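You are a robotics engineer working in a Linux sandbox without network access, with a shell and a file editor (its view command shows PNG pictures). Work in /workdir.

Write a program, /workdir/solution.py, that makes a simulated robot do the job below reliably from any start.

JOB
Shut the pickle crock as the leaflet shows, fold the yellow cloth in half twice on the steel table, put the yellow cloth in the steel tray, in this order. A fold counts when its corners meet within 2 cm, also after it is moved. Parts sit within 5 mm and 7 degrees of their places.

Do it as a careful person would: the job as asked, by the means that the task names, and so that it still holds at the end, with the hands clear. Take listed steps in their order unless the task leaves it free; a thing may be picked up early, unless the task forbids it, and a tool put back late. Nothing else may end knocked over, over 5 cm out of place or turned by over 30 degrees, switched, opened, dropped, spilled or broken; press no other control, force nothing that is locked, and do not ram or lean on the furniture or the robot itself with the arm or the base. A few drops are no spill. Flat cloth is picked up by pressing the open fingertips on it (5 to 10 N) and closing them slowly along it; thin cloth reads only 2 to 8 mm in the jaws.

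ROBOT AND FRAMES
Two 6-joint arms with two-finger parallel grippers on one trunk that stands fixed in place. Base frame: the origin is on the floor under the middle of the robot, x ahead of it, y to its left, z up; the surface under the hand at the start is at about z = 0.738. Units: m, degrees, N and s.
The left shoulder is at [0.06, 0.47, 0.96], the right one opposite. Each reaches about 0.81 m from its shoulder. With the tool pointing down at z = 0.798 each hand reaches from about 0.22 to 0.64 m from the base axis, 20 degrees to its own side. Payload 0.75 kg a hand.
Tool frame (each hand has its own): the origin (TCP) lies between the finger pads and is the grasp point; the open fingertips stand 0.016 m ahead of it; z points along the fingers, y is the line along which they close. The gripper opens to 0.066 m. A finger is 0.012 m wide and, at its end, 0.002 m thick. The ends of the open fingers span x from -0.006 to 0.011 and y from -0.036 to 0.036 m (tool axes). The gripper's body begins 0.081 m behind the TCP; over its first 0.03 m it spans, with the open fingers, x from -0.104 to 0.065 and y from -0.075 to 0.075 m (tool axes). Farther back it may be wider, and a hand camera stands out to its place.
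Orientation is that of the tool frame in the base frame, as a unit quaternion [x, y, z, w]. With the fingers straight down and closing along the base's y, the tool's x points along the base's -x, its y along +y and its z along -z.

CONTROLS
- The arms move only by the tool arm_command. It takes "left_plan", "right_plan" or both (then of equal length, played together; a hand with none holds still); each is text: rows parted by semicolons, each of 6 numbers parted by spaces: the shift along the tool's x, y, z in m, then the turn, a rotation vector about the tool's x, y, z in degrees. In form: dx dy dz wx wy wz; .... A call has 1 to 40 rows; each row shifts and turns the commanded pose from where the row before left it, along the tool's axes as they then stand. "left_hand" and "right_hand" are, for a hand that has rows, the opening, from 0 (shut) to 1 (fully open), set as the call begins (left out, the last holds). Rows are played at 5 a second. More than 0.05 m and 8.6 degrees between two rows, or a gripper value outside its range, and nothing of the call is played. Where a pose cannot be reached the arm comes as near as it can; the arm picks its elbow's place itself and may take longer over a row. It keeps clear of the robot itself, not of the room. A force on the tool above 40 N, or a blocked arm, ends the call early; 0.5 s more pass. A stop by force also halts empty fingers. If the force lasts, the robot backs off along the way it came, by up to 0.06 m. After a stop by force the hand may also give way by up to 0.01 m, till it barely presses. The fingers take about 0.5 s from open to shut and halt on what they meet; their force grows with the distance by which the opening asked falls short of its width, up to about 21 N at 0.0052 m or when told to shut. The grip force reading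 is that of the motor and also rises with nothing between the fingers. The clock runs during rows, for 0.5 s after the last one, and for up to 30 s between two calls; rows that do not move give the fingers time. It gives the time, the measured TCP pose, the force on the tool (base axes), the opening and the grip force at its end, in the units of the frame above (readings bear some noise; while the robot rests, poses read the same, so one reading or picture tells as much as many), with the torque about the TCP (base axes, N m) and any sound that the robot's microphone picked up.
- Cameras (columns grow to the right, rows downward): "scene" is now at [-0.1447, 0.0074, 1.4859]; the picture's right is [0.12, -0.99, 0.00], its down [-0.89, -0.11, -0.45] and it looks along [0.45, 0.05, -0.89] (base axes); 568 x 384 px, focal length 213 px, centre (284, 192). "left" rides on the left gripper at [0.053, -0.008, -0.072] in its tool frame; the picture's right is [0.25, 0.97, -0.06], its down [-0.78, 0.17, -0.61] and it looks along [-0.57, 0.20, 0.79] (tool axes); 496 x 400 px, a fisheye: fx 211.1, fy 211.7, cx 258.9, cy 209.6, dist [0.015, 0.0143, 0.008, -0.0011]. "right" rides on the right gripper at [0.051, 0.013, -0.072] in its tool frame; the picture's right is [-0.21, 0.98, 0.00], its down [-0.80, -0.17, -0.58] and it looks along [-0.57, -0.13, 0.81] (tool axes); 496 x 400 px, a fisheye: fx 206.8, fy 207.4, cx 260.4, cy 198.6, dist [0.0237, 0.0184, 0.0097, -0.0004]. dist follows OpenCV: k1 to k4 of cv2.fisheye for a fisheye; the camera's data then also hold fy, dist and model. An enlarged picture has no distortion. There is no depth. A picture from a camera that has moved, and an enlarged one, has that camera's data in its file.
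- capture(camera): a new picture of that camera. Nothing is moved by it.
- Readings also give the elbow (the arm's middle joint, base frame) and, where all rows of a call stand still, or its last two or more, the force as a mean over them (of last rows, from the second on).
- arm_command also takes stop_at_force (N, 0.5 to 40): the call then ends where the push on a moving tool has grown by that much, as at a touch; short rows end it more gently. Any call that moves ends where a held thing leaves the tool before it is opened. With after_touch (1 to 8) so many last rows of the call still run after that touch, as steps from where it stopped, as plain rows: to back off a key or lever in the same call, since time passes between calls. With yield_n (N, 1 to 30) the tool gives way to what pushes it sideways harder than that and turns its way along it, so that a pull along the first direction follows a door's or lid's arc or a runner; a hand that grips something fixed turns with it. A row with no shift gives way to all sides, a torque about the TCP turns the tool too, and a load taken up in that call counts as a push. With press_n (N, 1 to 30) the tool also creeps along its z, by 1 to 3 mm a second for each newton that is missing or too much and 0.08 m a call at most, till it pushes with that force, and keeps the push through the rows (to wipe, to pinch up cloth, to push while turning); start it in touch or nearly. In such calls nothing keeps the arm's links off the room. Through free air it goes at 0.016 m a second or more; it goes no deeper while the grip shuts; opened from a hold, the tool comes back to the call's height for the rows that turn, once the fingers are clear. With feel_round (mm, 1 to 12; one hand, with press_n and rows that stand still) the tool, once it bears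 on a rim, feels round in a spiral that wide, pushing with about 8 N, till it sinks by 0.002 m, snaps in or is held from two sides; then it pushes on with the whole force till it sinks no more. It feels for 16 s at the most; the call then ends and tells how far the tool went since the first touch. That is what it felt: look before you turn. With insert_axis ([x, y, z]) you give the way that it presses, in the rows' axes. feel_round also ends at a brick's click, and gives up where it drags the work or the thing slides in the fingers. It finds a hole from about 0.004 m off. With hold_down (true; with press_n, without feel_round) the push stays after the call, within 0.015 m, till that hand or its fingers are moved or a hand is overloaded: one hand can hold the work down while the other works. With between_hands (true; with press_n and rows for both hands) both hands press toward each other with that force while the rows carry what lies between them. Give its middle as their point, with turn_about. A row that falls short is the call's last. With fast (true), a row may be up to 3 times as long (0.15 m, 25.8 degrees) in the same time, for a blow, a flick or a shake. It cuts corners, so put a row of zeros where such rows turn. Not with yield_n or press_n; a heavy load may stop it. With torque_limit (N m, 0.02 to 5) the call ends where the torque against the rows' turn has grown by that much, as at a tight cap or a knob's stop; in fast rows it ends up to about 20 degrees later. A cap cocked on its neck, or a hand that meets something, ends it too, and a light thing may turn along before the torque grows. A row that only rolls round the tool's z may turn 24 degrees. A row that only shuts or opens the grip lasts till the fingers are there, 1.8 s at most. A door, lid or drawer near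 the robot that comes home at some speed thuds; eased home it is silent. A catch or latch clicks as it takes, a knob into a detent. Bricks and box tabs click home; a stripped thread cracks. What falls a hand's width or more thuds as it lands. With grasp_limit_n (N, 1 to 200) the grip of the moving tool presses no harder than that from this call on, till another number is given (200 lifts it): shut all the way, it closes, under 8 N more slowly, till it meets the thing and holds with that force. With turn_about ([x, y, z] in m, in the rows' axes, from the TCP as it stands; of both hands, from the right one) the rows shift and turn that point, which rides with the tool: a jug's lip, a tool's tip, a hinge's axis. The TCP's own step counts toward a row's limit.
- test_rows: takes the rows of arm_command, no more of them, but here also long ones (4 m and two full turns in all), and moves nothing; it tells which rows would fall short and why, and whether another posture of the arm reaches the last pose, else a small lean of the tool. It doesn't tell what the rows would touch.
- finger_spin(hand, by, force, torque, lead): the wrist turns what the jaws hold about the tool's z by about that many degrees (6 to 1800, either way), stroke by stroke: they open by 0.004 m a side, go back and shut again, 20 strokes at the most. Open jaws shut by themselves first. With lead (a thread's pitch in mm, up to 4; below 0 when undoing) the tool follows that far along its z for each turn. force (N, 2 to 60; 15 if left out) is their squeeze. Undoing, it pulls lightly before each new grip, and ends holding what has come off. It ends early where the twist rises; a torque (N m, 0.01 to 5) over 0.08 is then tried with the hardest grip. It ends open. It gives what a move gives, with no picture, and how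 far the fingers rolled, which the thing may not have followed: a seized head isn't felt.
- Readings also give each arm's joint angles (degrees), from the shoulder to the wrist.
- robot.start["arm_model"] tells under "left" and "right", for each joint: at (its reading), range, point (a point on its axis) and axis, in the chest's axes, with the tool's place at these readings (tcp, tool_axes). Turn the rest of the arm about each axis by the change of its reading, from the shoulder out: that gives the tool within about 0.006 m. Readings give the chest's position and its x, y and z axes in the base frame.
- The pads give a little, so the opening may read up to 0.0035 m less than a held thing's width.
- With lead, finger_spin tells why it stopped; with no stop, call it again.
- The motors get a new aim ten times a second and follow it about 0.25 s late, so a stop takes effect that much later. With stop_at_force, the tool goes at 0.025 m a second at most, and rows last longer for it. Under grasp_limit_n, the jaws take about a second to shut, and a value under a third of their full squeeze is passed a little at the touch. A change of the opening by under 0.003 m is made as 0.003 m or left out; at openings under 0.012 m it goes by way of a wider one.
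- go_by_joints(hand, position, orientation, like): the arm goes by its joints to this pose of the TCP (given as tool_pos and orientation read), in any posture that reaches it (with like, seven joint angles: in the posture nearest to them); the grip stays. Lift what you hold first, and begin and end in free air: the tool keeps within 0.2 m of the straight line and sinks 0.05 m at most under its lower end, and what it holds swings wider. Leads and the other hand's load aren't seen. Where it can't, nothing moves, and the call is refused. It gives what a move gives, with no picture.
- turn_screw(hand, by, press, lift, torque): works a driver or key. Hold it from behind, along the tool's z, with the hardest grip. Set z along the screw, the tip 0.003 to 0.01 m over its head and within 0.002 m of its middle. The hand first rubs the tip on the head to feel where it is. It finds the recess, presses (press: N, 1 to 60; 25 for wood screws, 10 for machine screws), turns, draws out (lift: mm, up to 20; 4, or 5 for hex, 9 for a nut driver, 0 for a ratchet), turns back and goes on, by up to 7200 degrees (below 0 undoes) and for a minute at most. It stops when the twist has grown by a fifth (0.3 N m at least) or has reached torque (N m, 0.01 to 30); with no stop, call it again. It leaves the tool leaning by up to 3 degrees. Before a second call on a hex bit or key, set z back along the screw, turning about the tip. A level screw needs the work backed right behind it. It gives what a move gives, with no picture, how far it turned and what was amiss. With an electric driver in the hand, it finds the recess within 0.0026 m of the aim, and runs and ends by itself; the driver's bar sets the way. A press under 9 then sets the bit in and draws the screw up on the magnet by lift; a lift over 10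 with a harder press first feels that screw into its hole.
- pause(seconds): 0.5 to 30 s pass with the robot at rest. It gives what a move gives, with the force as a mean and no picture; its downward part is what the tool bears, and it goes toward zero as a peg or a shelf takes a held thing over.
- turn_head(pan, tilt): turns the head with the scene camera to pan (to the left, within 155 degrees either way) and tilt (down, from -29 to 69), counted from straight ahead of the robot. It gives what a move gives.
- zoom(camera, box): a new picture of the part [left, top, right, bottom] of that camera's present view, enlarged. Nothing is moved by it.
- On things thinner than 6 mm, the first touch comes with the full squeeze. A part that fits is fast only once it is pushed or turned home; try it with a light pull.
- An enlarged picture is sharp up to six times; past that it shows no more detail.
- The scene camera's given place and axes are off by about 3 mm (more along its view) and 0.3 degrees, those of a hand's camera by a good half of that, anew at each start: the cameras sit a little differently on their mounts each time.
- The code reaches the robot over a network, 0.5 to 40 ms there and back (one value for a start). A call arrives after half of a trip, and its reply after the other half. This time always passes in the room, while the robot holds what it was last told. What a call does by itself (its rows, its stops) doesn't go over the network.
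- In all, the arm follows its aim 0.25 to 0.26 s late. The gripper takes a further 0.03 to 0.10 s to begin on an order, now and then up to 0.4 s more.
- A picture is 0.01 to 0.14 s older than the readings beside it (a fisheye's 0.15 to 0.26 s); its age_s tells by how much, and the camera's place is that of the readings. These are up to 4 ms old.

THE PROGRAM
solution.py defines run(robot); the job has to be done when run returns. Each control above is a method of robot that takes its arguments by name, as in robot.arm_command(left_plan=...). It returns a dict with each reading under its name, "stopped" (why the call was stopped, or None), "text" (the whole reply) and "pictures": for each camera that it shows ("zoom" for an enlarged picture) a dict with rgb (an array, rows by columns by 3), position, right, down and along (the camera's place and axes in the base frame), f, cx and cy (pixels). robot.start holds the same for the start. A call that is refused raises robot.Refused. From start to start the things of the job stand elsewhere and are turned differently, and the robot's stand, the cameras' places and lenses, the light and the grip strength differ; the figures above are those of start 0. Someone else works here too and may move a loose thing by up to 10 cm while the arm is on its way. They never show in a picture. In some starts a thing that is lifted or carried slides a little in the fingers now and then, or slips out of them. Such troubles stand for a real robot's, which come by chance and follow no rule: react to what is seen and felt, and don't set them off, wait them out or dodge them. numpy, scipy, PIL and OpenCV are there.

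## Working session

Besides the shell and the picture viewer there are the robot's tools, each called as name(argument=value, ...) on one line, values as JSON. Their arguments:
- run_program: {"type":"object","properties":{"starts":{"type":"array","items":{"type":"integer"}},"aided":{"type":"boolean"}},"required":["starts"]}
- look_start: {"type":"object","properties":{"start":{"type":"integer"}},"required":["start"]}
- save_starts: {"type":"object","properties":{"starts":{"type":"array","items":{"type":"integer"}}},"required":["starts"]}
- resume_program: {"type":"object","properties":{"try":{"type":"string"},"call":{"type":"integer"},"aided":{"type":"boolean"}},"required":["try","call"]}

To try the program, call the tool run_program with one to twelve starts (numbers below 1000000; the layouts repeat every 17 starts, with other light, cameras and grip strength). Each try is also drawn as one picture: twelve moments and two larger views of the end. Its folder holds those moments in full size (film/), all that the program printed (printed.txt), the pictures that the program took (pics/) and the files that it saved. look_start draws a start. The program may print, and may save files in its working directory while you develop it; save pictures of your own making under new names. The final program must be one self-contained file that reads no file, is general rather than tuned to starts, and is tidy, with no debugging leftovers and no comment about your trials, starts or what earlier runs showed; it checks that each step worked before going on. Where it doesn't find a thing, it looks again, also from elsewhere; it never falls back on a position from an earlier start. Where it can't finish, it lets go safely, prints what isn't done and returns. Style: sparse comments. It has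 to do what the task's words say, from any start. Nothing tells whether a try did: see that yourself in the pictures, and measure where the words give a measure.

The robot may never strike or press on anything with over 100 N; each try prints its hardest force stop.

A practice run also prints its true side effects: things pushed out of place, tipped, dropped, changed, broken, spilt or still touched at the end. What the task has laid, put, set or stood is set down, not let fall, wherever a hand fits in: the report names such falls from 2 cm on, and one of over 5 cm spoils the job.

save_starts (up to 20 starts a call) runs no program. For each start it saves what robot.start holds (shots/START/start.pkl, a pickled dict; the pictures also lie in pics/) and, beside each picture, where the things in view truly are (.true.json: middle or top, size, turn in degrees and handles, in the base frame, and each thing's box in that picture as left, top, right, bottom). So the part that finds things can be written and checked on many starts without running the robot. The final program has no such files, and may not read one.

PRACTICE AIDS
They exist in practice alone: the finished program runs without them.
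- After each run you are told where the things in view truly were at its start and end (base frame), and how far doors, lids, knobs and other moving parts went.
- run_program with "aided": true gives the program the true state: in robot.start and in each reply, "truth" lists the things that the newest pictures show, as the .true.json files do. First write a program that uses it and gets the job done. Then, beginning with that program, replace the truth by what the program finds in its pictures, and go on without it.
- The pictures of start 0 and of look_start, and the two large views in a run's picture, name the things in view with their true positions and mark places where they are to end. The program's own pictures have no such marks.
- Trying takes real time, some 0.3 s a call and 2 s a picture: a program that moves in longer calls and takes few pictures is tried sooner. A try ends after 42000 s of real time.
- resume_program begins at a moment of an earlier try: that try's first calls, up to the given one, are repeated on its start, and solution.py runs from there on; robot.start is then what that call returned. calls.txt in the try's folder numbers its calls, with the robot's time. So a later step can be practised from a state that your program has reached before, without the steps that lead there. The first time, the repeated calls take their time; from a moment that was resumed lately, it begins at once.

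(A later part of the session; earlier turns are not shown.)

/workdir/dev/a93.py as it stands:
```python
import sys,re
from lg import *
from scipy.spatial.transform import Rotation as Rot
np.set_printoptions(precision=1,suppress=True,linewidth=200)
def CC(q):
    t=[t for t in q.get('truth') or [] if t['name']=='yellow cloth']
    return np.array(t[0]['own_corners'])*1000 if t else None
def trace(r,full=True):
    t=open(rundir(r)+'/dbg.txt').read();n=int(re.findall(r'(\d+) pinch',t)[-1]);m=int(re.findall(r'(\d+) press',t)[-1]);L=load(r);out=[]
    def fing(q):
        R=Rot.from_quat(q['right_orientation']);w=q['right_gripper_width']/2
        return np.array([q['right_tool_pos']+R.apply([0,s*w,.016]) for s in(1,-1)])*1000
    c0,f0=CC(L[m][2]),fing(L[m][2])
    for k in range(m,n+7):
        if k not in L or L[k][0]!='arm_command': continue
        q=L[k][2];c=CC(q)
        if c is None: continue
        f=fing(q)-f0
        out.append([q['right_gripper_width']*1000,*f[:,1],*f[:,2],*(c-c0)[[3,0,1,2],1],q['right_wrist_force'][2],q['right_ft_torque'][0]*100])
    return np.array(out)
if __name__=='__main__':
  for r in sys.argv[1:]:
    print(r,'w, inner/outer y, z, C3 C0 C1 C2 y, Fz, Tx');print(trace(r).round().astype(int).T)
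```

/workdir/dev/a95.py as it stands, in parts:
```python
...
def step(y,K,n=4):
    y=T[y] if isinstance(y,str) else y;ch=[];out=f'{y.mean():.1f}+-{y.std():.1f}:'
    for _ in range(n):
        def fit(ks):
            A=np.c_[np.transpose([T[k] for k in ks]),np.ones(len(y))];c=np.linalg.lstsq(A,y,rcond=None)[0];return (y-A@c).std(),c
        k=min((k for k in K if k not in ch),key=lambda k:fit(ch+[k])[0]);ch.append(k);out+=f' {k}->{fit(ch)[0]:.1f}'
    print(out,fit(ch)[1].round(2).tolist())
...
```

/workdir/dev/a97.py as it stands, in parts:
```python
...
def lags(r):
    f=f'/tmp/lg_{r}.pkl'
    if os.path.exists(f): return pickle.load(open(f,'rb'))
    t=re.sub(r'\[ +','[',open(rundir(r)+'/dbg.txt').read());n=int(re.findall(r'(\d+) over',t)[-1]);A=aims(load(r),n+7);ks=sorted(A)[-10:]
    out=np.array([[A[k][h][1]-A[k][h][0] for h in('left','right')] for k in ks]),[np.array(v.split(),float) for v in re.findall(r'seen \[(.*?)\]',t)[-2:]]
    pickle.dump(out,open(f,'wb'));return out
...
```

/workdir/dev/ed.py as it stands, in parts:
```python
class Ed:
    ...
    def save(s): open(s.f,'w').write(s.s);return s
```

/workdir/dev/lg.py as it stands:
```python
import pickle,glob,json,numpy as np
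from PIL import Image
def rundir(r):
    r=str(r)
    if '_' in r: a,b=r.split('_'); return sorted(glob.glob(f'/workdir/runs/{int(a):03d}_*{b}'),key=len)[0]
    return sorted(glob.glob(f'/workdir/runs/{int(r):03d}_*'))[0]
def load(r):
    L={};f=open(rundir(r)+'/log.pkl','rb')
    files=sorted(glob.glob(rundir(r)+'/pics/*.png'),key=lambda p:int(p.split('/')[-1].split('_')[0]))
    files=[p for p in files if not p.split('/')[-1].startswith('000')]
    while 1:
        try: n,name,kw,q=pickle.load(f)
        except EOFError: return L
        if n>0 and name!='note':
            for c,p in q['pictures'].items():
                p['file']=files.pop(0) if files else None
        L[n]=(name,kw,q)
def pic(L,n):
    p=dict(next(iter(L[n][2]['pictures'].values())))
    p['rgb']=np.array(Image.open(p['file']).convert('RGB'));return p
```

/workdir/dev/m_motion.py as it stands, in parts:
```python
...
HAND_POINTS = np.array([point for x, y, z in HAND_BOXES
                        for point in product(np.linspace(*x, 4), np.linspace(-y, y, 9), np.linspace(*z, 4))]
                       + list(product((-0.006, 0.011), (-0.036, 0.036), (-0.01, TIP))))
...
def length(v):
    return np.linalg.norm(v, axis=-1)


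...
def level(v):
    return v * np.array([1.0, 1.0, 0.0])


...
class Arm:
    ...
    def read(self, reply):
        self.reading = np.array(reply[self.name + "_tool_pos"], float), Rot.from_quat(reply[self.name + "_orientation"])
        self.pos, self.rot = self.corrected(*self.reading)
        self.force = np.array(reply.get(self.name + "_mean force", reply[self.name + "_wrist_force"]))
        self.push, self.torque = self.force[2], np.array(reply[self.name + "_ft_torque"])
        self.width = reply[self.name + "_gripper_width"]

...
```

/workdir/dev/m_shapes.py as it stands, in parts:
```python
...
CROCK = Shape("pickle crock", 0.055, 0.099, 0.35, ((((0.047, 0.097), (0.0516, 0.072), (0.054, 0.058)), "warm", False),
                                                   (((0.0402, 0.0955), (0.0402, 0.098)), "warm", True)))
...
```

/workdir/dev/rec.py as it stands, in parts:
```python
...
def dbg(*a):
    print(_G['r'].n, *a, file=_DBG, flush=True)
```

```bash
cd /workdir/dev; cat > a103.py <<'E'
import sys,glob,re,numpy as np
for r in sys.argv[1:]:
  out=[]
  for d in sorted(glob.glob(f'/workdir/runs/{r}_start*')):
    t=re.sub(r'\[ +','[',open(d+'/dbg.txt').read())
    def g(tag):
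        m=re.findall(r'\d+ '+tag+' (.*)',t)
        return [np.array(v.split(),float) for v in re.findall(r'\[(.*?)\]',m[-1])] if m else None
    F,T=g('FOLD2'),g('TRAY')
    if not(F and T): continue
    c3,c2,c1=[(T[i]-F[i])[1] for i in range(3)]
    out.append(f"{d.split('start')[-1]}:{c3:.0f},{c1:.0f},{c2-c1:.0f}(w{g('pinch')[0][0]:.0f})")
  print(r,*out)
E
python a103.py 071 080 088 089 096 106 112 117; python a93.py 112_start112 112_start123
```

```text
071 35:17,0,-2(w5) 36:21,-6,10(w7) 37:6,-10,-11(w7) 38:6,-5,0(w7) 39:6,-2,-11(w6) 40:2,-4,-8(w7) 41:2,-5,-8(w6) 42:2,-4,5(w6) 43:6,-13,-4(w5) 44:2,-2,4(w4) 45:2,-2,-3(w6)
080 49:2,-4,1(w4) 50:1,-2,3(w4) 56:1,-4,0(w8) 57:7,-3,-1(w7) 58:1,4,-5(w4) 59:0,-5,3(w4) 60:7,3,-1(w3) 61:5,-9,1(w3) 62:1,-2,5(w6) 63:2,-5,4(w4)
088 43:3,-7,-3(w5) 51:10,-6,-13(w5) 54:2,-3,-5(w4) 55:8,-8,-1(w5) 64:5,-7,3(w6) 66:1,-1,-8(w4) 67:12,-7,-7(w4) 73:8,3,-3(w6) 74:2,-1,-6(w3) 75:4,6,-4(w4) 76:2,-3,-4(w7)
089 10:3,-6,-8(w7) 11:4,-4,-2(w7) 12:2,-2,5(w4) 13:0,-6,7(w5) 14:3,-5,-7(w7) 3:3,-15,-1(w4) 4:12,-8,-10(w5) 5:1,-1,-11(w4) 6:5,-7,0(w4) 7:3,0,-5(w5) 8:1,-2,-6(w6) 9:1,-6,-2(w5)
096 15:4,-1,4(w4) 16:4,-3,-5(w6) 17:2,-6,-3(w7) 20:2,-3,-3(w5) 21:34,-5,4(w7) 22:2,-10,4(w5) 23:19,-1,0(w4) 24:1,1,-3(w4) 25:2,-7,-4(w4) 26:7,-8,4(w7) 27:2,-3,-2(w4) 28:4,-2,1(w5)
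106 21:4,-9,5(w4) 22:6,1,-1(w5) 23:16,2,0(w6) 26:3,-3,6(w4) 29:2,-6,4(w4) 30:4,-4,-3(w7) 31:3,-2,-3(w10) 32:2,-3,4(w4) 33:3,-2,-2(w4) 34:3,1,-1(w7) 37:2,-3,5(w6) 38:7,-7,-2(w6)
112 102:1,-4,-4(w4) 112:5,-1,-19(w4) 113:2,-5,8(w6) 114:6,-6,5(w7) 115:2,1,-1(w6) 116:4,0,-5(w7) 117:3,-3,-7(w8) 118:2,-1,-4(w4) 123:13,-9,-4(w5) 124:0,2,4(w7) 125:14,1,-8(w5)
117 119:1,-3,-3(w5) 120:2,3,-5(w4) 121:2,-5,2(w3) 126:3,-2,-2(w4) 127:1,-3,2(w5) 128:2,-5,-10(w5) 129:3,-6,-1(w5) 130:3,-2,2(w5) 131:2,-6,3(w6) 132:3,-13,-1(w6) 133:3,-5,-5(w6) 134:3,-3,0(w7)
112_start112 w, inner/outer y, z, C3 C0 C1 C2 y, Fz, Tx
[[  66   66   61   55   47   44   38   31   27   22   16   13    6    4    4    4    4    4   40   40]
 [   0    0   -2   -3   -6   -7   -9  -12  -13  -16  -19  -20  -25  -26  -31  -32 -248 -248 -230 -242]
 [   0    0    3    7   12   15   18   23   25   28   31   33   35   35   31   29 -187 -186 -204 -216]
 [   0    0    0    0    0    0    0    0    0    0    0    0    1    0    7   13   20   19   19   80]
 [   0    0    0    0    0    0    0    1    1    1    1    1    2    2    9   14   21   21   21   82]
 [   0    0   -1   -2   -4   -6   -8  -10  -11   -9  -11  -12  -14  -15  -22  -26 -240 -239 -238 -238]
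 [   0    0   -1   -2   -4   -6   -8  -10  -12   -9  -11  -12  -14  -15  -22  -26 -245 -244 -243 -243]
 [   0    0   -1   -2   -4   -5   -8  -10  -11   -8  -10  -11  -14  -15  -22  -26 -247 -247 -245 -245]
 [   0    0    0   -1   -3   -5   -7   -8   -9   -7   -9  -10  -24  -26  -34  -38 -265 -265 -262 -262]
 [  14   14   12   12   10   11   11   11   10   10   10   13    4   12   -1   -3   -3   -1   -1   -2]
 [  -3   -2   17   30   35   30   22   20   18   19   11   11    7    2    5    5    2   -7    1    2]]
112_start123 w, inner/outer y, z, C3 C0 C1 C2 y, Fz, Tx
[[  66   66   61   55   50   42   37   31   28   23   16   13   10    5    5    5    5    5   40   40]
 [   0    0   -3   -5   -8  -10  -12  -14  -16  -18  -21  -23  -25  -29  -31  -33 -246 -246 -228 -241]
 [   0    0    2    5    8   13   16   20   21   24   28   29   30   31   29   27 -186 -186 -203 -215]
 [   0    0    0   -1   -1   -1   -1   -1   -1   -1   -2   -2   -2   -2    4    7    9    9    9   65]
 [   0    0    0    0    1    1    1    2    2    3    3    3    3    4    9   12   14   14   13   68]
 [   0    0   -3   -7   -9  -11  -12  -15  -23  -25  -27  -27  -27  -29  -30  -34 -218 -218 -215 -215]
 [   0    0   -2   -6   -8  -10  -12  -14  -22  -24  -26  -26  -26  -28  -29  -33 -230 -230 -228 -228]
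 [   0    0   -2   -7   -9  -10  -12  -14  -24  -26  -28  -28  -28  -31  -34  -38 -236 -236 -234 -234]
 [   0    0   -3   -7   -9  -11  -12  -14  -23  -25  -27  -27  -27  -31  -33  -37 -242 -242 -240 -240]
 [  12   12   13   15   13   13   13   14   15   16   14   14   17   16   -1   -3   -2   -3   -3   -3]
 [   9   14   35   44   30   24   30   25   21   20   16   11    4   -2   -4   -3   -6   -3   -4    2]]
```

```bash
cd /workdir/dev; cat a95.py; cat a97.py | head -30; python a95.py 089 096 106 112 117 | cut -c1-400; cat lg.py
```

```text
from a94 import *
from scipy.spatial.transform import Rotation as Rot
def feats(r):
    f=f'/tmp/ft_{r}.pkl'
    if os.path.exists(f): return pickle.load(open(f,'rb'))
    t=re.sub(r'\[ +','[',open(rundir(r)+'/dbg.txt').read());t=t[t.index('CROCK'):] if 'CROCK' in t else t;S=stages(r);L=load(r);F={}
    V=lambda s:[np.array(v.split(),float) for v in re.findall(r'\[(.*?)\]',s)]
    n,o=re.findall(r'(\d+) over(.*)',t)[-1];n=int(n);o=V(o);m=int(re.findall(r'(\d+) swept',t)[-1]);l=V(re.findall(r'lifted(.*)',t)[-1])
    F.update(Tx=o[0][0],Ty=o[0][1],Tz=o[0][2],o1x=o[3][0]-o[0][0],o1z=o[3][2]-o[0][2],o2x=o[2][0]-o[0][0],o2z=o[2][2]-o[0][2],o1y=o[3][1]-o[0][1],o2y=o[2][1]-o[0][1],l2x=l[0][0],l2z=l[0][2],l1x=l[1][0],l1z=l[1][2],wl=l[2][0],wr=l[2][1])
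    ks=[k for k in range(n-3,m) if L[k][0]=='arm_command']
    def tip(k,h='left'):
        q=L[k][2];return (q[h+'_tool_pos']+Rot.from_quat(q[h+'_orientation']).apply([0,0,.016]))*1000
    P=np.array([tip(k)-tip(ks[0]) for k in ks]);F.update(trav=P[-3,0],rise=P[-3,2],rise2=P[2,2],side=P[-3,1])
    C=[CC(L[k][2]) for k in ks];F['c0mv']=C[-1][0,0]-C[0][0,0];F['c0y']=C[-1][0,1]-C[0][0,1];F['X']=C[0][0,0];F['Y']=C[0][0,1]
    for tag in('swept','FOLD2','TRAY'):
        for i in(1,2):
            for j,a in enumerate('xyz'): F[f'{tag[0]}{i}{a}']=(S[tag][i]-S[tag][0])[j]
    F['_C']=np.array(C);F['_P']=P
    pickle.dump(F,open(f,'wb'));return F
R=[d.split('/')[-1] for r in sys.argv[1:] for d in sorted(glob.glob(f'/workdir/runs/{r}_start*'))]
R=[r for r in R if int(r.split('start')[1])%17 not in(1,2) and len(stages(r))==9]
D=[feats(r) for r in R];R=[r for r,d in zip(R,D) if d['wl']<5.7];D=[d for d in D if d['wl']<5.7]
T={k:np.array([d[k] for d in D]) for k in D[0] if k[0]!='_'}
def step(y,K,n=4):
    y=T[y] if isinstance(y,str) else y;ch=[];out=f'{y.mean():.1f}+-{y.std():.1f}:'
    for _ in range(n):
        def fit(ks):
            A=np.c_[np.transpose([T[k] for k in ks]),np.ones(len(y))];c=np.linalg.lstsq(A,y,rcond=None)[0];return (y-A@c).std(),c
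        k=min((k for k in K if k not in ch),key=lambda k:fit(ch+[k])[0]);ch.append(k);out+=f' {k}->{fit(ch)[0]:.1f}'
    print(out,fit(ch)[1].round(2).tolist())
if __name__=='__main__':
    K=[k for k in T if k[0] not in 'sFT' or k in('Tx','Ty','Tz','side')];print(len(D),*[f'{k} {T[k].mean():.0f}+-{T[k].std():.1f};' for k in K])
    for y in 'F1x F2x F1y F2y F2z T2z'.split(): print(y,end=' ');step(y,K)
from a95 import *
def aims(L,N):
    rd=lambda q,h:(np.array(q[h+'_tool_pos']),Rot.from_quat(q[h+'_orientation']));aim={h:rd(L[0][2],h) for h in('left','right')};out={}
    for n in range(1,N+1):
        name,kw,q=L[n]
        for h in aim:
            if h+'_plan' in kw and name=='arm_command':
                for row in kw[h+'_plan'].split(';'):
                    v=np.array(row.split(),float);p,Q=aim[h];aim[h]=p+Q.apply(v[:3]),Q*Rot.from_rotvec(v[3:],degrees=True)
                if q['stopped'] or f'{h} hand out of reach' in q['text']: aim[h]=rd(q,h)
        if name=='arm_command': out[n]={h:[1000*(p+Q.apply([0,0,.016])) for p,Q in(aim[h],rd(q,h))] for h in aim}
    return out
def lags(r):
    f=f'/tmp/lg_{r}.pkl'
    if os.path.exists(f): return pickle.load(open(f,'rb'))
    t=re.sub(r'\[ +','[',open(rundir(r)+'/dbg.txt').read());n=int(re.findall(r'(\d+) over',t)[-1]);A=aims(load(r),n+7);ks=sorted(A)[-10:]
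    out=np.array([[A[k][h][1]-A[k][h][0] for h in('left','right')] for k in ks]),[np.array(v.split(),float) for v in re.findall(r'seen \[(.*?)\]',t)[-2:]]
    pickle.dump(out,open(f,'wb'));return out
G=np.array([lags(r)[0] for r in R])
for k,nm in enumerate('abcde'):
    for j,a in enumerate('xyz'): T[f'L{nm}{a}']=G[:,k,0,j];T[f'R{nm}{a}']=G[:,k,1,j]
if __name__=='__main__':
    print(G[:,:,0].mean(0).T,G[:,:,0].std(0).T,sep='\n')
    K=[k for k in T if k[0] in 'LR' and k[1] in'ab']+['X','Y','wl','wr']
    for y in 'Lcx Tx F1x F2x Ty F1y F2y'.split(): print(y,end=' ');step(y,K,3)
    K+=[k for k in T if k[0] in 'LR' and k[1] in'cde']
    for y in 'Tx F1x F2x Ty F1y F2y'.split(): print(y,end=' ');step(y,K,3)
54 Tx -39+-4.5; Ty -20+-4.7; Tz 19+-1.9; o1x -9+-4.7; o1z 5+-7.0; o2x -4+-3.5; o2z -0+-4.9; o1y 18+-4.5; o2y 15+-4.5; l2x -2+-3.0; l2z -0+-4.8; l1x -6+-4.4; l1z 6+-6.8; wl 4+-0.7; wr 5+-2.4; trav 31+-2.4; rise 3+-1.7; rise2 -7+-2.2; side 2+-1.5; c0mv -3+-3.2; c0y -1+-1.9; X 514+-11.5; Y 91+-34.2;
F1x 6.4+-8.5: Tx->7.5 o2x->6.4 c0y->6.2 o2y->6.0 [0.92, 1.09, 1.19, -0.38, 52.98]
F2x -1.7+-7.8: trav->6.7 Tx->6.2 o2x->5.4 wl->5.2 [-0.56, 0.81, 1.18, 2.63, 42.08]
F1y 3.9+-3.8: o1x->3.5 Y->3.3 trav->3.2 Tx->3.1 [-0.5, 0.04, -0.52, -0.17, 5.57]
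F2y -0.3+-6.3: Ty->5.6 o2y->4.7 l2x->4.5 c0mv->4.3 [0.83, 0.65, -0.46, -0.38, 4.47]
F2z 8.3+-3.1: l1x->3.0 l2z->2.9 wr->2.9 o2x->2.8 [-0.16, -0.19, 0.27, 0.19, 6.78]
T2z 8.8+-3.4: o1x->3.3 Tx->3.2 wr->3.1 side->3.1 [-0.15, -0.18, 0.26, 0.39, -1.85]
import pickle,glob,json,numpy as np
from PIL import Image
def rundir(r):
    r=str(r)
    if '_' in r: a,b=r.split('_'); return sorted(glob.glob(f'/workdir/runs/{int(a):03d}_*{b}'),key=len)[0]
    return sorted(glob.glob(f'/workdir/runs/{int(r):03d}_*'))[0]
def load(r):
    L={};f=open(rundir(r)+'/log.pkl','rb')
    files=sorted(glob.glob(rundir(r)+'/pics/*.png'),key=lambda p:int(p.split('/')[-1].split('_')[0]))
    files=[p for p in files if not p.split('/')[-1].startswith('000')]
    while 1:
        try: n,name,kw,q=pickle.load(f)
        except EOFError: return L
        if n>0 and name!='note':
            for c,p in q['pictures'].items():
                p['file']=files.pop(0) if files else None
        L[n]=(name,kw,q)
def pic(L,n):
    p=dict(next(iter(L[n][2]['pictures'].values())))
    p['rgb']=np.array(Image.open(p['file']).convert('RGB'));return p
```

```bash
cd /workdir/dev; cat > a104.py <<'E'
from a97 import *
rows=[]
for r,d in zip(R,D):
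    t=re.sub(r'\[ +','[',open(rundir(r)+'/dbg.txt').read());L=load(r)
    V=lambda s:np.array(s.split(),float)
    nc,c=re.findall(r'(\d+) corners \[(.*?)\]',t)[-1];S=re.findall(r'(\d+) seen \[(.*?)\] (\d)',t)[-2:];no,hd=re.findall(r'(\d+) over (\S+)',t)[-1]
    def at(n):
        n=int(n)
        while CC(L[n][2]) is None: n-=1
        return CC(L[n][2])
    C0,C1,C2,C3=at(nc),at(S[0][0]),at(S[1][0]),at(no)
    lag=lags(r)[0]
    rows.append([d['Tx'],d['o2x'],V(c)[0],(C2-C0)[0,0],V(S[1][1])[0],(C3-C2)[0,0],lag[1,0,0],lag[2,0,0],int(hd),int(S[1][2]),(C3[3]-C3[0])[0],d['F1x'],d['F2x'],d['Ty'],d['o2y'],V(c)[1],(C1-C0)[0,1],V(S[0][1])[1],(C3-C1)[0,1],lag[2,0,1],d['F1y'],d['F2y'],int(r[:3])])
A=np.array(rows);N='Tx o2x ce mv1 seen mv2 lagb lagc hd ok c30 F1x F2x Ty o2y cey mv1y seeny mv2y lagy F1y F2y run'.split()
np.save('/tmp/a104.npy',A)
print(*[f'{n} {a.mean():.1f}+-{a.std():.1f};' for n,a in zip(N,A.T)])
Z=dict(zip(N,A.T));res=Z['ce']-Z['mv1']+Z['seen'];resy=Z['cey']-Z['mv1y']+Z['seeny'];print('res',res.mean(),res.std(),resy.mean(),resy.std())
T.update(Z);T['res']=res;T['resy']=resy
for run in set(Z['run']):
    m=Z['run']==run;print(run,Z['Tx'][m].mean().round(1),Z['Tx'][m].std().round(1),Z['Ty'][m].mean().round(1),Z['Ty'][m].std().round(1))
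    for k in('Tx','Ty','F1x','F2x','F1y','F2y'): T[k]=T[k]-m*{'x':{89:0,96:4,106:4,112:5.5,117:5.5},'y':{89:0,96:0,106:0,112:0,117:0}}[k[-1]][run]
for y in 'Tx o2x F1x F2x'.split(): print(y,end=' ');step(y,'res ce mv1 seen mv2 lagb lagc hd c30 wl X Y'.split(),4)
for y in 'Ty o2y F1y F2y'.split(): print(y,end=' ');step(y,'resy cey mv1y seeny mv2y lagy hd wl X Y'.split(),4)
E
python a104.py 089 096 106 112 117
```

```text
Tx -38.6+-4.5; o2x -4.3+-3.5; ce 3.3+-2.4; mv1 0.1+-1.7; seen -0.3+-2.6; mv2 3.9+-3.4; lagb -4.3+-2.3; lagc -2.4+-2.6; hd 2.5+-2.5; ok 1.0+-0.0; c30 2.2+-1.4; F1x 6.4+-8.5; F2x -1.7+-7.8; Ty -20.2+-4.7; o2y 15.3+-4.5; cey 3.6+-3.8; mv1y 0.0+-0.4; seeny -2.8+-4.8; mv2y -1.0+-2.2; lagy -1.7+-1.3; F1y 3.9+-3.8; F2y -0.3+-6.3; run 103.3+-10.0;
res 2.962962962962963 2.9310784449550495 0.8703703703703703 3.8827553041254963
96.0 -39.2 3.5 -19.2 4.2
106.0 -39.4 4.0 -20.1 4.5
112.0 -35.5 2.8 -21.5 4.4
117.0 -35.6 4.6 -20.0 5.7
89.0 -42.2 3.8 -20.4 4.6
Tx -42.3+-3.9: mv2->3.2 res->2.4 lagc->2.0 hd->1.9 [-0.67, 0.76, 0.59, 0.23, -41.05]
o2x -4.3+-3.5: seen->2.9 res->2.6 wl->2.5 lagc->2.4 [-0.77, -0.36, -1.53, -0.31, 1.54]
F1x 2.7+-8.3: seen->7.2 mv1->7.0 c30->6.7 res->6.6 [-1.71, -0.91, 1.57, 0.55, -2.83]
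F2x -5.4+-7.3: seen->6.0 mv1->5.8 c30->5.7 mv2->5.7 [-1.37, -1.04, 0.66, -0.21, -6.3]
Ty -20.2+-4.7: mv2y->3.6 resy->2.9 wl->2.9 mv1y->2.8 [-0.99, 0.6, -1.2, 1.26, -17.27]
o2y 15.3+-4.5: cey->4.1 wl->4.0 seeny->3.9 Y->3.7 [0.19, 1.59, -0.47, 0.04, 3.56]
F1y 3.9+-3.8: hd->3.5 mv2y->3.3 mv1y->3.1 cey->3.0 [0.74, -0.54, -2.72, 0.25, 0.6]
F2y -0.3+-6.3: mv2y->5.5 lagy->5.3 wl->5.2 Y->5.0 [-1.29, 1.06, 2.1, 0.03, -10.71]
```

```bash
cd /workdir/dev
python - <<'E'
from lg import *
import re
np.set_printoptions(precision=3,suppress=True,linewidth=200)
for r in('117_128','117_129','117_121'):
    t=open(rundir(r)+'/dbg.txt').read();L=load(r)
    for n,m in re.findall(r'(\d+) SETBACK (.*)',t):
        if 'missed' in m: continue
        n=int(n);print(r,n,m)
        for k in range(n-3,n+1):
            nm,kw,q=L[k]
            if nm=='arm_command': print(k,[h[0] for h in kw if h.endswith('plan')],*[(np.array(q[h+'_tool_pos']),q.get(h+'_mean force',q[h+'_wrist_force'])) for h in('left','right')])
        print(L[n][2]['text'][:300])
E
```

```text
117_128 97 the hand cannot get at the stone ring
94 ['l'] (array([0.532, 0.197, 0.837]), [1.76, -0.72, 4.96]) (array([ 0.338, -0.329,  0.949]), [0.96, 0.61, -1.02])
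95 ['l'] (array([0.478, 0.201, 0.846]), [0.39, -2.01, 7.14]) (array([ 0.338, -0.329,  0.949]), [1.16, 0.73, -0.49])
96 ['l'] (array([0.481, 0.202, 0.846]), [0.82, -0.88, 1.41]) (array([ 0.338, -0.329,  0.949]), [0.65, 0.86, -0.54])
97 ['l'] (array([0.479, 0.203, 0.898]), [1.3, 0.2, -2.7]) (array([ 0.338, -0.329,  0.949]), [1.5, 0.8, -0.5])
clock: 141.6
left_tool_pos: [0.4794, 0.2027, 0.8985]
left_orientation: [0.252, 0.968, 0.013, -0.009]
left_wrist_force: [1.3, 0.2, -2.7]
left_ft_torque: [0.01, -0.06, 0.0]
left_gripper_width: 0.0259
left_grip_force: 0.1
left_joint angles: [33.0, 33.1, 0.0, 72.6, -1.2, 75.9, 4.0]
left_elbow: [0.239, 0
117_128 298 something is in the hand's way
295 ['l'] (array([0.472, 0.053, 0.769]), [-2.85, 0.42, 4.61]) (array([ 0.469, -0.073,  0.772]), [-1.34, -1.12, 2.0])
296 ['l'] (array([0.47 , 0.053, 0.767]), [-5.76, 0.83, 6.51]) (array([ 0.469, -0.073,  0.772]), [-1.6, -1.23, 1.99])
297 ['l'] (array([0.47 , 0.052, 0.769]), [-9.11, 1.94, 9.07]) (array([ 0.469, -0.073,  0.772]), [-1.0, -1.17, 1.96])
298 ['l'] (array([0.471, 0.053, 0.77 ]), [-8.56, 0.74, 9.57]) (array([ 0.469, -0.073,  0.772]), [-1.0, -1.25, 1.7])
clock: 474.9
left_tool_pos: [0.4715, 0.0526, 0.7699]
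left_orientation: [-0.623, 0.749, -0.179, -0.135]
left_wrist_force: [-9.2, 0.0, 8.7]
left_mean force: [-8.56, 0.74, 9.57]
left_ft_torque: [1.48, -0.49, 0.77]
left_gripper_width: 0.0048
left_grip_force: 0.2
left_joint angles: [39.0, 50.2, 0.0, 71.3
117_129 63 the stone ring has moved
60 ['l'] (array([0.462, 0.346, 0.887]), [0.54, -0.1, 1.16]) (array([ 0.337, -0.324,  0.95 ]), [3.78, 2.2, 0.24])
62 ['l'] (array([0.46 , 0.342, 0.818]), [1.27, 0.17, 1.45]) (array([ 0.337, -0.324,  0.95 ]), [3.26, 2.36, 0.03])
1.65 times; it has an f, cx and cy of its own
117_129 106 stopped in row 5 (left hand): the held thing left the tool; the commanded pose is now the measured one
103 ['l'] (array([0.594, 0.334, 0.766]), [0.52, -0.12, 1.45]) (array([ 0.337, -0.324,  0.95 ]), [3.51, 2.06, 0.24])
104 ['l'] (array([0.593, 0.334, 0.766]), [-1.52, -0.27, 2.11]) (array([ 0.337, -0.324,  0.95 ]), [3.09, 1.87, 0.29])
105 ['l'] (array([0.587, 0.335, 0.793]), [0.5, 0.0, -4.2]) (array([ 0.337, -0.324,  0.95 ]), [3.7, 2.2, 0.9])
106 ['l'] (array([0.576, 0.338, 0.886]), [2.1, -0.4, 0.0]) (array([ 0.338, -0.324,  0.95 ]), [1.0, 0.5, 1.1])
clock: 147.6
left_tool_pos: [0.5756, 0.3378, 0.8863]
left_orientation: [0.128, 0.986, 0.0, -0.109]
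left_wrist_force: [2.1, -0.4, 0.0]
left_ft_torque: [0.01, 0.0, -0.01]
left_gripper_width: 0.0
left_grip_force: 18.6
left_joint angles: [13.9, 53.1, 0.0, 39.0, 1.4, 100.4, -0.9]
left_elbow: [0.3279, 0.4
117_129 108 a pose is out of reach
105 ['l'] (array([0.587, 0.335, 0.793]), [0.5, 0.0, -4.2]) (array([ 0.337, -0.324,  0.95 ]), [3.7, 2.2, 0.9])
106 ['l'] (array([0.576, 0.338, 0.886]), [2.1, -0.4, 0.0]) (array([ 0.338, -0.324,  0.95 ]), [1.0, 0.5, 1.1])
107 ['l'] (array([0.576, 0.338, 0.886]), [1.01, -0.25, 0.09]) (array([ 0.338, -0.324,  0.95 ]), [0.23, 0.21, 0.22])
108 ['l'] (array([0.579, 0.336, 0.943]), [-3.0, 0.4, 0.3]) (array([ 0.338, -0.324,  0.95 ]), [0.6, 0.7, 1.2])
clock: 151.2
left_tool_pos: [0.5792, 0.3362, 0.9434]
left_orientation: [0.125, 0.986, -0.002, -0.108]
left_wrist_force: [-3.0, 0.4, 0.3]
left_ft_torque: [0.06, -0.08, -0.02]
left_gripper_width: 0.0659
left_grip_force: 0.1
left_joint angles: [13.9, 60.5, 0.0, 13.4, 1.9, 118.4, 0.1]
left_elbow: [0.341
117_121 211 stopped in row 6 (right hand): the held thing left the tool; the commanded pose is now the measured one
208 ['r'] (array([0.334, 0.582, 1.02 ]), [-3.4, -0.1, -1.5]) (array([ 0.419, -0.138,  0.767]), [3.2, 3.3, -2.2])
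209 ['r'] (array([0.334, 0.582, 1.02 ]), [-2.87, -0.69, -1.41]) (array([ 0.44 , -0.158,  0.772]), [-0.75, -0.18, -2.33])
211 ['r'] (array([0.334, 0.582, 1.02 ]), [-0.4, -0.2, -0.1]) (array([ 0.499, -0.196,  0.794]), [1.5, -0.7, 0.1])
clock: 320.1
left_tool_pos: [0.3336, 0.5818, 1.02]
left_orientation: [-0.005, 0.999, -0.03, 0.011]
left_wrist_force: [-0.4, -0.2, -0.1]
left_ft_torque: [-0.03, 0.02, 0.03]
left_gripper_width: 0.0526
left_grip_force: 0.2
left_joint angles: [-24.7, -11.3, 0.0, 110.2, 3.6, 81.4, -24.7]
left_elbow: [0.0
```

```bash
cd /workdir/dev; python - <<'E'
from lg import *
import re
from scipy.spatial.transform import Rotation as Rot
np.set_printoptions(precision=3,suppress=True,linewidth=200)
r='117_128';t=open(rundir(r)+'/dbg.txt').read();L=load(r)
print(t[t.rindex('over')-4:][:700])
for k in range(289,300):
    nm,kw,q=L[k]
    if nm=='arm_command': print(k,[h[0] for h in kw if h.endswith('plan')],np.array(q['left_tool_pos']),q.get('left_mean force',q['left_wrist_force']),q['left_ft_torque'],q['left_joint angles'],q['right_tool_pos'])
T={}
for k in L:
    for x in L[k][2].get('truth') or []: T[x['name']]=x
    if k==298: break
for n,x in T.items(): print(n,x.get('centre',x.get('top')),x.get('size'))
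E
ls /workdir/runs/117_start128/film
```

```text
281 over -1 T [-37 -17  20] [ 1 -2  1] [-44  -1  12] [-47   4  23]
289 swept 0 T [ -9 -12  51] [ 1 -3  1] [-21   4  19] [-1  5 21]
298 SETBACK something is in the hand's way
301 look [432  -6] [191 152] -4.8 [2 3 1 3]
302 state [524  58   2] [ 1 -3  1] [-21   4  19] [-1  5 21] 2
302 FOLD2 [ 1 -3] [-21   4] [-1  5] [ 2 21 19  1] 0.25 max 23 29
307 out 421 0.96
307 look [432  -6] [191 152] -4.8 [2 3 1 3]
314 press 4 z-1 r2
322 out 203 0.93
322 look [ 439 -229] [192 151] -3.6 [1 3 3 3]
322 slid [ 1 -3] [-21   4] [-1  5] [ 2 21 19  1] 0.26 max 23 29 [-4 13] 0
325 trim [ 0 -2]
336 press 10 z-3 r-1
339 STOP stopped in row 1 (right hand): the held thing left the tool; the commanded pose is now the 
290 ['l', 'r'] [0.323 0.582 1.02 ] [0.6, -0.7, -1.6] [-0.03, 0.1, 0.09] [-22.5, -12.2, 0.0, 111.0, -0.8, 82.7, -25.9] [0.3106, -0.5707, 1.0136]
293 ['l', 'r'] [0.477 0.056 0.797] [-5.3, 3.7, 1.4] [0.06, 0.08, 0.01] [38.6, 47.8, 0.0, 69.8, 25.3, 48.0, 104.6] [0.4678, -0.0729, 0.8045]
294 ['l', 'r'] [0.475 0.051 0.77 ] [-1.45, -0.11, 3.03] [0.34, -0.08, 0.19] [39.1, 50.5, 0.0, 70.4, 27.2, 44.2, 102.2] [0.469, -0.0726, 0.7721]
295 ['l'] [0.472 0.053 0.769] [-2.85, 0.42, 4.61] [0.39, -0.24, 0.54] [39.1, 50.2, 0.0, 71.6, 27.8, 43.6, 101.3] [0.469, -0.0726, 0.7721]
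296 ['l'] [0.47  0.053 0.767] [-5.76, 0.83, 6.51] [0.88, -0.25, 0.31] [39.2, 50.2, 0.0, 71.8, 27.8, 43.6, 100.8] [0.469, -0.0726, 0.7721]
297 ['l'] [0.47  0.052 0.769] [-9.11, 1.94, 9.07] [1.3, -0.51, 0.75] [39.1, 50.3, 0.0, 71.3, 27.8, 44.2, 100.7] [0.469, -0.0726, 0.7721]
298 ['l'] [0.471 0.053 0.77 ] [-8.56, 0.74, 9.57] [1.48, -0.49, 0.77] [39.0, 50.2, 0.0, 71.3, 28.0, 44.1, 100.6] [0.469, -0.0726, 0.7721]
299 ['l', 'r'] [0.329 0.595 1.011] [0.7, -1.0, -2.0] [-0.05, 0.04, 0.03] [-24.5, -9.6, 0.0, 110.1, -0.5, 81.5, -27.6] [0.3099, -0.5752, 1.0129]
wooden disc [0.545, 0.234, 0.821] [0.077, 0.077, 0.041]
stone ring [0.546, 0.234, 0.832] [0.048, 0.048, 0.017]
crock lid [0.545, 0.235, 0.859] [0.096, 0.096, 0.041]
yellow cloth [0.432, -0.003, 0.743] None
steel table [0.569, -0.141, 0.738] [0.962, 0.712]
cloth tray [0.423, -0.456, 0.742] [0.204, 0.269]
crock work board [0.446, 0.207, 0.742] [0.21, 0.33, 0.008]
pickle crock [0.544, 0.234, 0.796] [0.11, 0.11, 0.099]
steel tray [0.423, -0.456, 0.749] [0.21, 0.275, 0.022]
pickle crock leaflet [0.761, -0.095, 0.871] [0.42, 0.193, 0.265]
00_0s.png
01_18s.png
02_53s.png
03_74s.png
04_100s.png
05_148s.png
06_186s.png
07_262s.png
08_324s.png
09_412s.png
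10_567s.png
11_609s.png
```

```bash
cd /workdir/dev; cat > a105.py <<'E'
import sys,re
from lg import *
exec(open('m_motion.py').read())
out=[]
for d in [d for r in sys.argv[1:] for d in sorted(glob.glob(f'/workdir/runs/{r}_start*'))]:
    r=d.split('/')[-1];t=open(d+'/dbg.txt').read();L=load(r);T={}
    n0=int(re.findall(r'(\d+) CROCK',t)[0]) if 'CROCK' in t else 15;ov=int(re.findall(r'(\d+) over',t)[-1]);best=(9,)
    for k in L:
        nm,kw,q=L[k]
        for x in q.get('truth') or []: T[x['name']]=x
        if k<=n0 or nm!='arm_command': continue
        c=np.array(T['pickle crock']['centre']);P=q['left_tool_pos']+Rot.from_quat(q['left_orientation']).apply(HAND_POINTS)-c
        a,b=length(level(P))-.055,P[:,2]-.055;g=np.where((a>0)&(b>0),np.hypot(a,b),np.maximum(a,b)).min()
        if g<best[0]: best=(g,k-ov)
        if k<=ov: y=q['left_tool_pos'][1]
    s=int(r.split('start')[1]);out.append((s%17,f"L{s%17} {r[:3]}_{s} crock {c[:2]} y {y:.3f} gap {best[0]*1000:.0f} at {best[1]}",best[0]))
for _,l,g in sorted(out):
    if g<.06: print(l)
E
python a105.py 089 096 112 117; cat m_scene.py; grep -n "HAND_POINTS" -B6 -A8 m_crock.py | head -80
```

```text
L0 096_17 crock [0.525 0.335] y 0.056 gap 56 at 3
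L0 117_119 crock [0.525 0.335] y 0.053 gap 59 at 4
L1 117_120 crock [0.549 0.316] y 0.045 gap 56 at 6
L2 117_121 crock [0.533 0.303] y 0.091 gap -13 at 17
L5 112_124 crock [0.526 0.334] y 0.050 gap 53 at 25
L6 089_6 crock [0.566 0.339] y 0.121 gap 19 at 43
L6 112_125 crock [0.566 0.34 ] y 0.147 gap 27 at 6
L7 089_7 crock [0.555 0.336] y 0.101 gap 21 at 40
L7 096_24 crock [0.555 0.336] y 0.086 gap 43 at 24
L7 117_126 crock [0.556 0.336] y 0.113 gap 17 at 24
L9 089_9 crock [0.558 0.235] y 0.050 gap -13 at 15
L9 096_26 crock [0.543 0.234] y 0.048 gap -11 at 23
L9 117_128 crock [0.544 0.235] y 0.045 gap -13 at 13
L11 089_11 crock [0.583 0.332] y 0.070 gap 59 at 41
L11 117_130 crock [0.548 0.331] y 0.060 gap 54 at 6
L13 089_13 crock [0.495 0.321] y 0.040 gap 57 at 23
L13 112_115 crock [0.495 0.322] y 0.041 gap 58 at 15


# ---------------------------------------------------------------- the table

BOARD = (0.33, 0.21, 0.008)
TRAY = (0.275, 0.21, 0.022)
WORK_AREA = np.array([0.5, 0.0, 0.74])
HEAD_POSES = ((0, 52), (10, 47), (-10, 58))
CALIBRATION_POSES = (((0.35, 0.19, 1.02), -0.6, 0.0), ((0.34, 0.14, 0.93), -0.7, 0.0), ((0.47, 0.17, 0.92), -1.0, 0.4),
                     ((0.53, 0.21, 0.94), -1.6, 0.0), ((0.34, 0.33, 0.95), -0.5, 0.0))


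class Bench:
    """The robot at the table. Places are in the frame of the scene camera, to which both hands are calibrated."""

    def __init__(self, robot):
        self.body = Body(robot)
        self.eyes = Eyes(robot, self.body)
        self.head_poses = cycle(HEAD_POSES)

    def park(self, arms=None):
        """Takes the hands up and out of the scene camera's view."""
        for arm in self.body.arms:
            arm.trim()
        self.body.move({arm: [(at_height(arm.pos - 0.03 * unit(level(arm.pos - arm.shoulder)), max(arm.pos[2], 0.92)), arm.rot),
                              (np.array([0.32, 0.58 * arm.side, 1.03]), DOWN)] for arm in arms or self.body.arms},
                       speed=0.22, rest=1)

    def seek(self, find):
        """Gives `find` a picture of the table, from one head pose after another until it succeeds."""
        for _ in HEAD_POSES:
            try:
                return find(self.eyes.zoom(WORK_AREA, 0.68))
            except Setback as setback:
                trouble = setback
                self.look_anew()
        raise trouble

    def look_anew(self):
        self.park()
        self.eyes.turn_head(*next(self.head_poses))

    def survey(self):
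        def take_stock(wide):
            self.learn_colours(wide)
            self.find_board(wide)
            self.calibrate([(*polygon_edge(box_corners(self.board, self.board_yaw, BOARD)), "light"),
                            self.cloth_edge(self.eyes.zoom(self.cloth_rim(wide).mean(0), 0.3))])

        self.look_anew()
        self.seek(take_stock)

    def learn_colours(self, wide):
        pixels = wide.pixel(grid(WORK_AREA, 0, 0.25, 0.5, 0.01))
        self.bare_warm, self.bare_yellow = (np.percentile(sample(image, pixels), 33) for image in (wide.warm, wide.yellow))

    def coloured(self, view):
        return ndi.maximum_filter((view.warm > self.bare_warm + 0.3).astype(np.float32), 5)

    def find_board(self, wide):
        """The work board's size in the picture gives the table's height."""
        centre, yaw = find_rectangle(wide, WORK_AREA + BOARD[2] * UP, (0.45, 0.7), BOARD, True, self.coloured(wide))
        x, share = fit_edges([self.eyes.zoom(centre - [0.015, 0, 0], 0.29)],
                             lambda x, view: [(*polygon_edge(box_corners(x[:3], x[3], BOARD)), "light")],
                             [*centre, yaw], [0.02, 0.02, 0.01, 0.1])
        self.board, self.board_yaw, self.table = x[:3], x[3], x[2] - BOARD[2]
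        self.near_edge = max(x[0] + (x[1] - y) * np.tan(x[3]) for y in (-0.06, 0.1)) - BOARD[0] / 2 - 0.037
        if share < 0.4 or abs(self.table - WORK_AREA[2]) > 0.025:
            raise Setback("the work board is not in sight")

    def warmth(self, view):
        """How much warmer than the bare board and table each pixel looks; every camera has a cast of its own."""
        pixels = view.pixel(grid(self.board + 0.1 * direction(self.board_yaw), self.board_yaw, 0.28, 0.125, 0.005))
        bare = sample(view.warm, pixels)[view.shows(pixels) & (sample(view.dark, pixels) < 0.5)]
        return view.warm - (np.percentile(bare, 25) if bare.size else 0)

    def off_board(self, points):
        return outside(points, self.board, self.board_yaw, BOARD)

    def fit_tray(self, centre, yaw):
        """The tray's place and yaw, and the share of its rim that shows there."""
        rim = self.table + TRAY[2]
        x, share = fit_edges([self.eyes.zoom(at_height(centre, rim), 0.23)],
                             lambda x, view: [(*polygon_edge(box_corners(at_height(x, rim), x[2], TRAY)), "line")],
                             [*centre[:2], yaw], [0.03, 0.03, 0.1], (6, 4, 4))
        return at_height(x, self.table), x[2], share

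    def find_tray(self, wide):
        side = np.array([0.5, -np.sign(self.board[1]) * 0.3, self.table + TRAY[2]])
        centre, yaw, share = self.fit_tray(*find_rectangle(wide, side, (0.4, 0.4), TRAY, False, self.coloured(wide)))
        if share < 0.3:
            raise Setback("the steel tray is not in sight")
        return centre, yaw, share

    def cloth_mask(self, view):
        alike = (view.yellow > self.bare_yellow + 0.27) & (view.ruddy < 0.47) & (view.dark < 0.5)
        labels, count = ndi.label(ndi.binary_opening(alike, iterations=2))
        if not count:
            raise Setback("no yellow cloth is in sight")
        core = labels == 1 + np.bincount(labels.ravel(), (0.47 - view.ruddy).ravel())[1:].argmax()
        return ndi.binary_fill_holes(ndi.binary_dilation(core, iterations=3, mask=alike))

    def cloth_rim(self, view, height=0.002):
        contours = cv2.findContours(self.cloth_mask(view).astype(np.uint8), cv2.RETR_EXTERNAL, cv2.CHAIN_APPROX_NONE)[0]
        return view.point(max(contours, key=len)[:, 0], self.table + height)

    def cloth_edge(self, view):
        points = ndi.gaussian_filter1d(self.cloth_rim(view), 1.5, axis=0, mode="wrap")
        tangents = unit(np.roll(points, -3, 0) - np.roll(points, 3, 0))
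        hit, _, good = find_edges(view, points, tangents, "yellow", 3)
        return view.point(hit, points[0, 2])[good][::10], tangents[good][::10], "yellow"

    def calibrate(self, edges):
        """Finds each arm's errors from how its camera sees edges that the scene camera has placed."""
        arms, views = self.body.arms, []
        for pos, yaw, lean in CALIBRATION_POSES:
            self.body.move({arm: [(np.multiply(pos, [1, arm.side, 1]), attitude(yaw * arm.side, lean))] for arm in arms},
                           speed=0.22, rest=2, opening=FULL_OPENING)
            for arm in arms:
                view = self.eyes.capture(arm.name)
                view.arm, view.tool, view.basis = arm, arm.reading[0], arm.error_basis(*arm.reading)
                views.append(view)

        # The unknowns: fourteen for each arm, three for the scene camera's shift, one for its turn.
        mixing = {arm: np.zeros((17, 32)) for arm in arms}
        for k, arm in enumerate(arms):
            self.eyes.find_mount(arm, views[k::2])
            mixing[arm][:14, 14 * k:14 * k + 14] = arm.likely_errors()
            mixing[arm][14:, 28:] = 0.007 * np.c_[np.eye(3), np.cross(UP, arm.shoulder - WORK_AREA)]
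            mixing[arm][0, 31] = 0.007

        def model(x, view):
            view.correct(view.tool, view.basis @ mixing[view.arm] @ x)
            return edges

        def contrast(view, twist):
            view.correct(view.tool, twist)
            total = 0
            for points, tangents, kind in edges:
                at, normal = edge_normals(view, points, tangents)
                fall = sample(getattr(view, kind), at - 5 * normal) - sample(getattr(view, kind), at + 5 * normal)
                total += np.clip(fall, 0, 0.3)[(sample(view.dark, at + 5 * normal) < 0.5) & view.shows(at)].sum()
            return total

        x = np.zeros(32)
        twists = [np.r_[0, 0, 0, turn] for turn in product(np.radians(np.arange(-6, 6.1, 1.5)), repeat=3)]
        for first, second in zip(views[:2], views[2:4]):
            twist = max(twists, key=lambda t: contrast(first, t) + contrast(second, t))
            x[:28] += np.linalg.pinv(first.basis @ mixing[first.arm][:, :28]) @ twist
        for count, reaches in ((4, (12, 8, 5)), (len(views), (12, 8, 5, 3))):
            x, share = fit_edges(views[:count], model, np.zeros(32), np.ones(32), reaches, start=x)
        dbg('calib', round(share, 2), x[28:] * 7, round(length(x), 1))
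        if share < 0.25:
            raise Setback("the cameras do not agree on the table")
        for arm in arms:
            arm.calibration = mixing[arm] @ x
            arm.trim()
74-        raise Setback(f"the {shape.name} is not where it was")
75-
76-    def gaps(self, pos, rot, skip=None):
77-        """The room between a hand at this pose and the table, the board and each thing but the one at `skip`."""
78-        if not (self.arm.reaches(pos, rot) and self.arm.reaches(pos + 0.05 * UP, rot)):
79-            return np.zeros(1)
80:        points, bench = pos + rot.apply(HAND_POINTS), self.bench
81-        gaps = [points[:, 2] - bench.table + 0.006, np.maximum(bench.off_board(points), points[:, 2] - bench.board[2] + 0.008)]
82-        gaps += [np.maximum(length(level(points - place)) - shape.radius, points[:, 2] - place[2] - shape.height)
83-                 for shape, places in self.places.items() for place in places
84-                 if skip is None or length(level(place - skip)) > 0.04]
85-        return np.min(gaps, axis=1)
86-
87-    def plan_grasp(self, thing):
88-        """The pose that reaches the part with most room, and leans least from what the crock will need."""
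```

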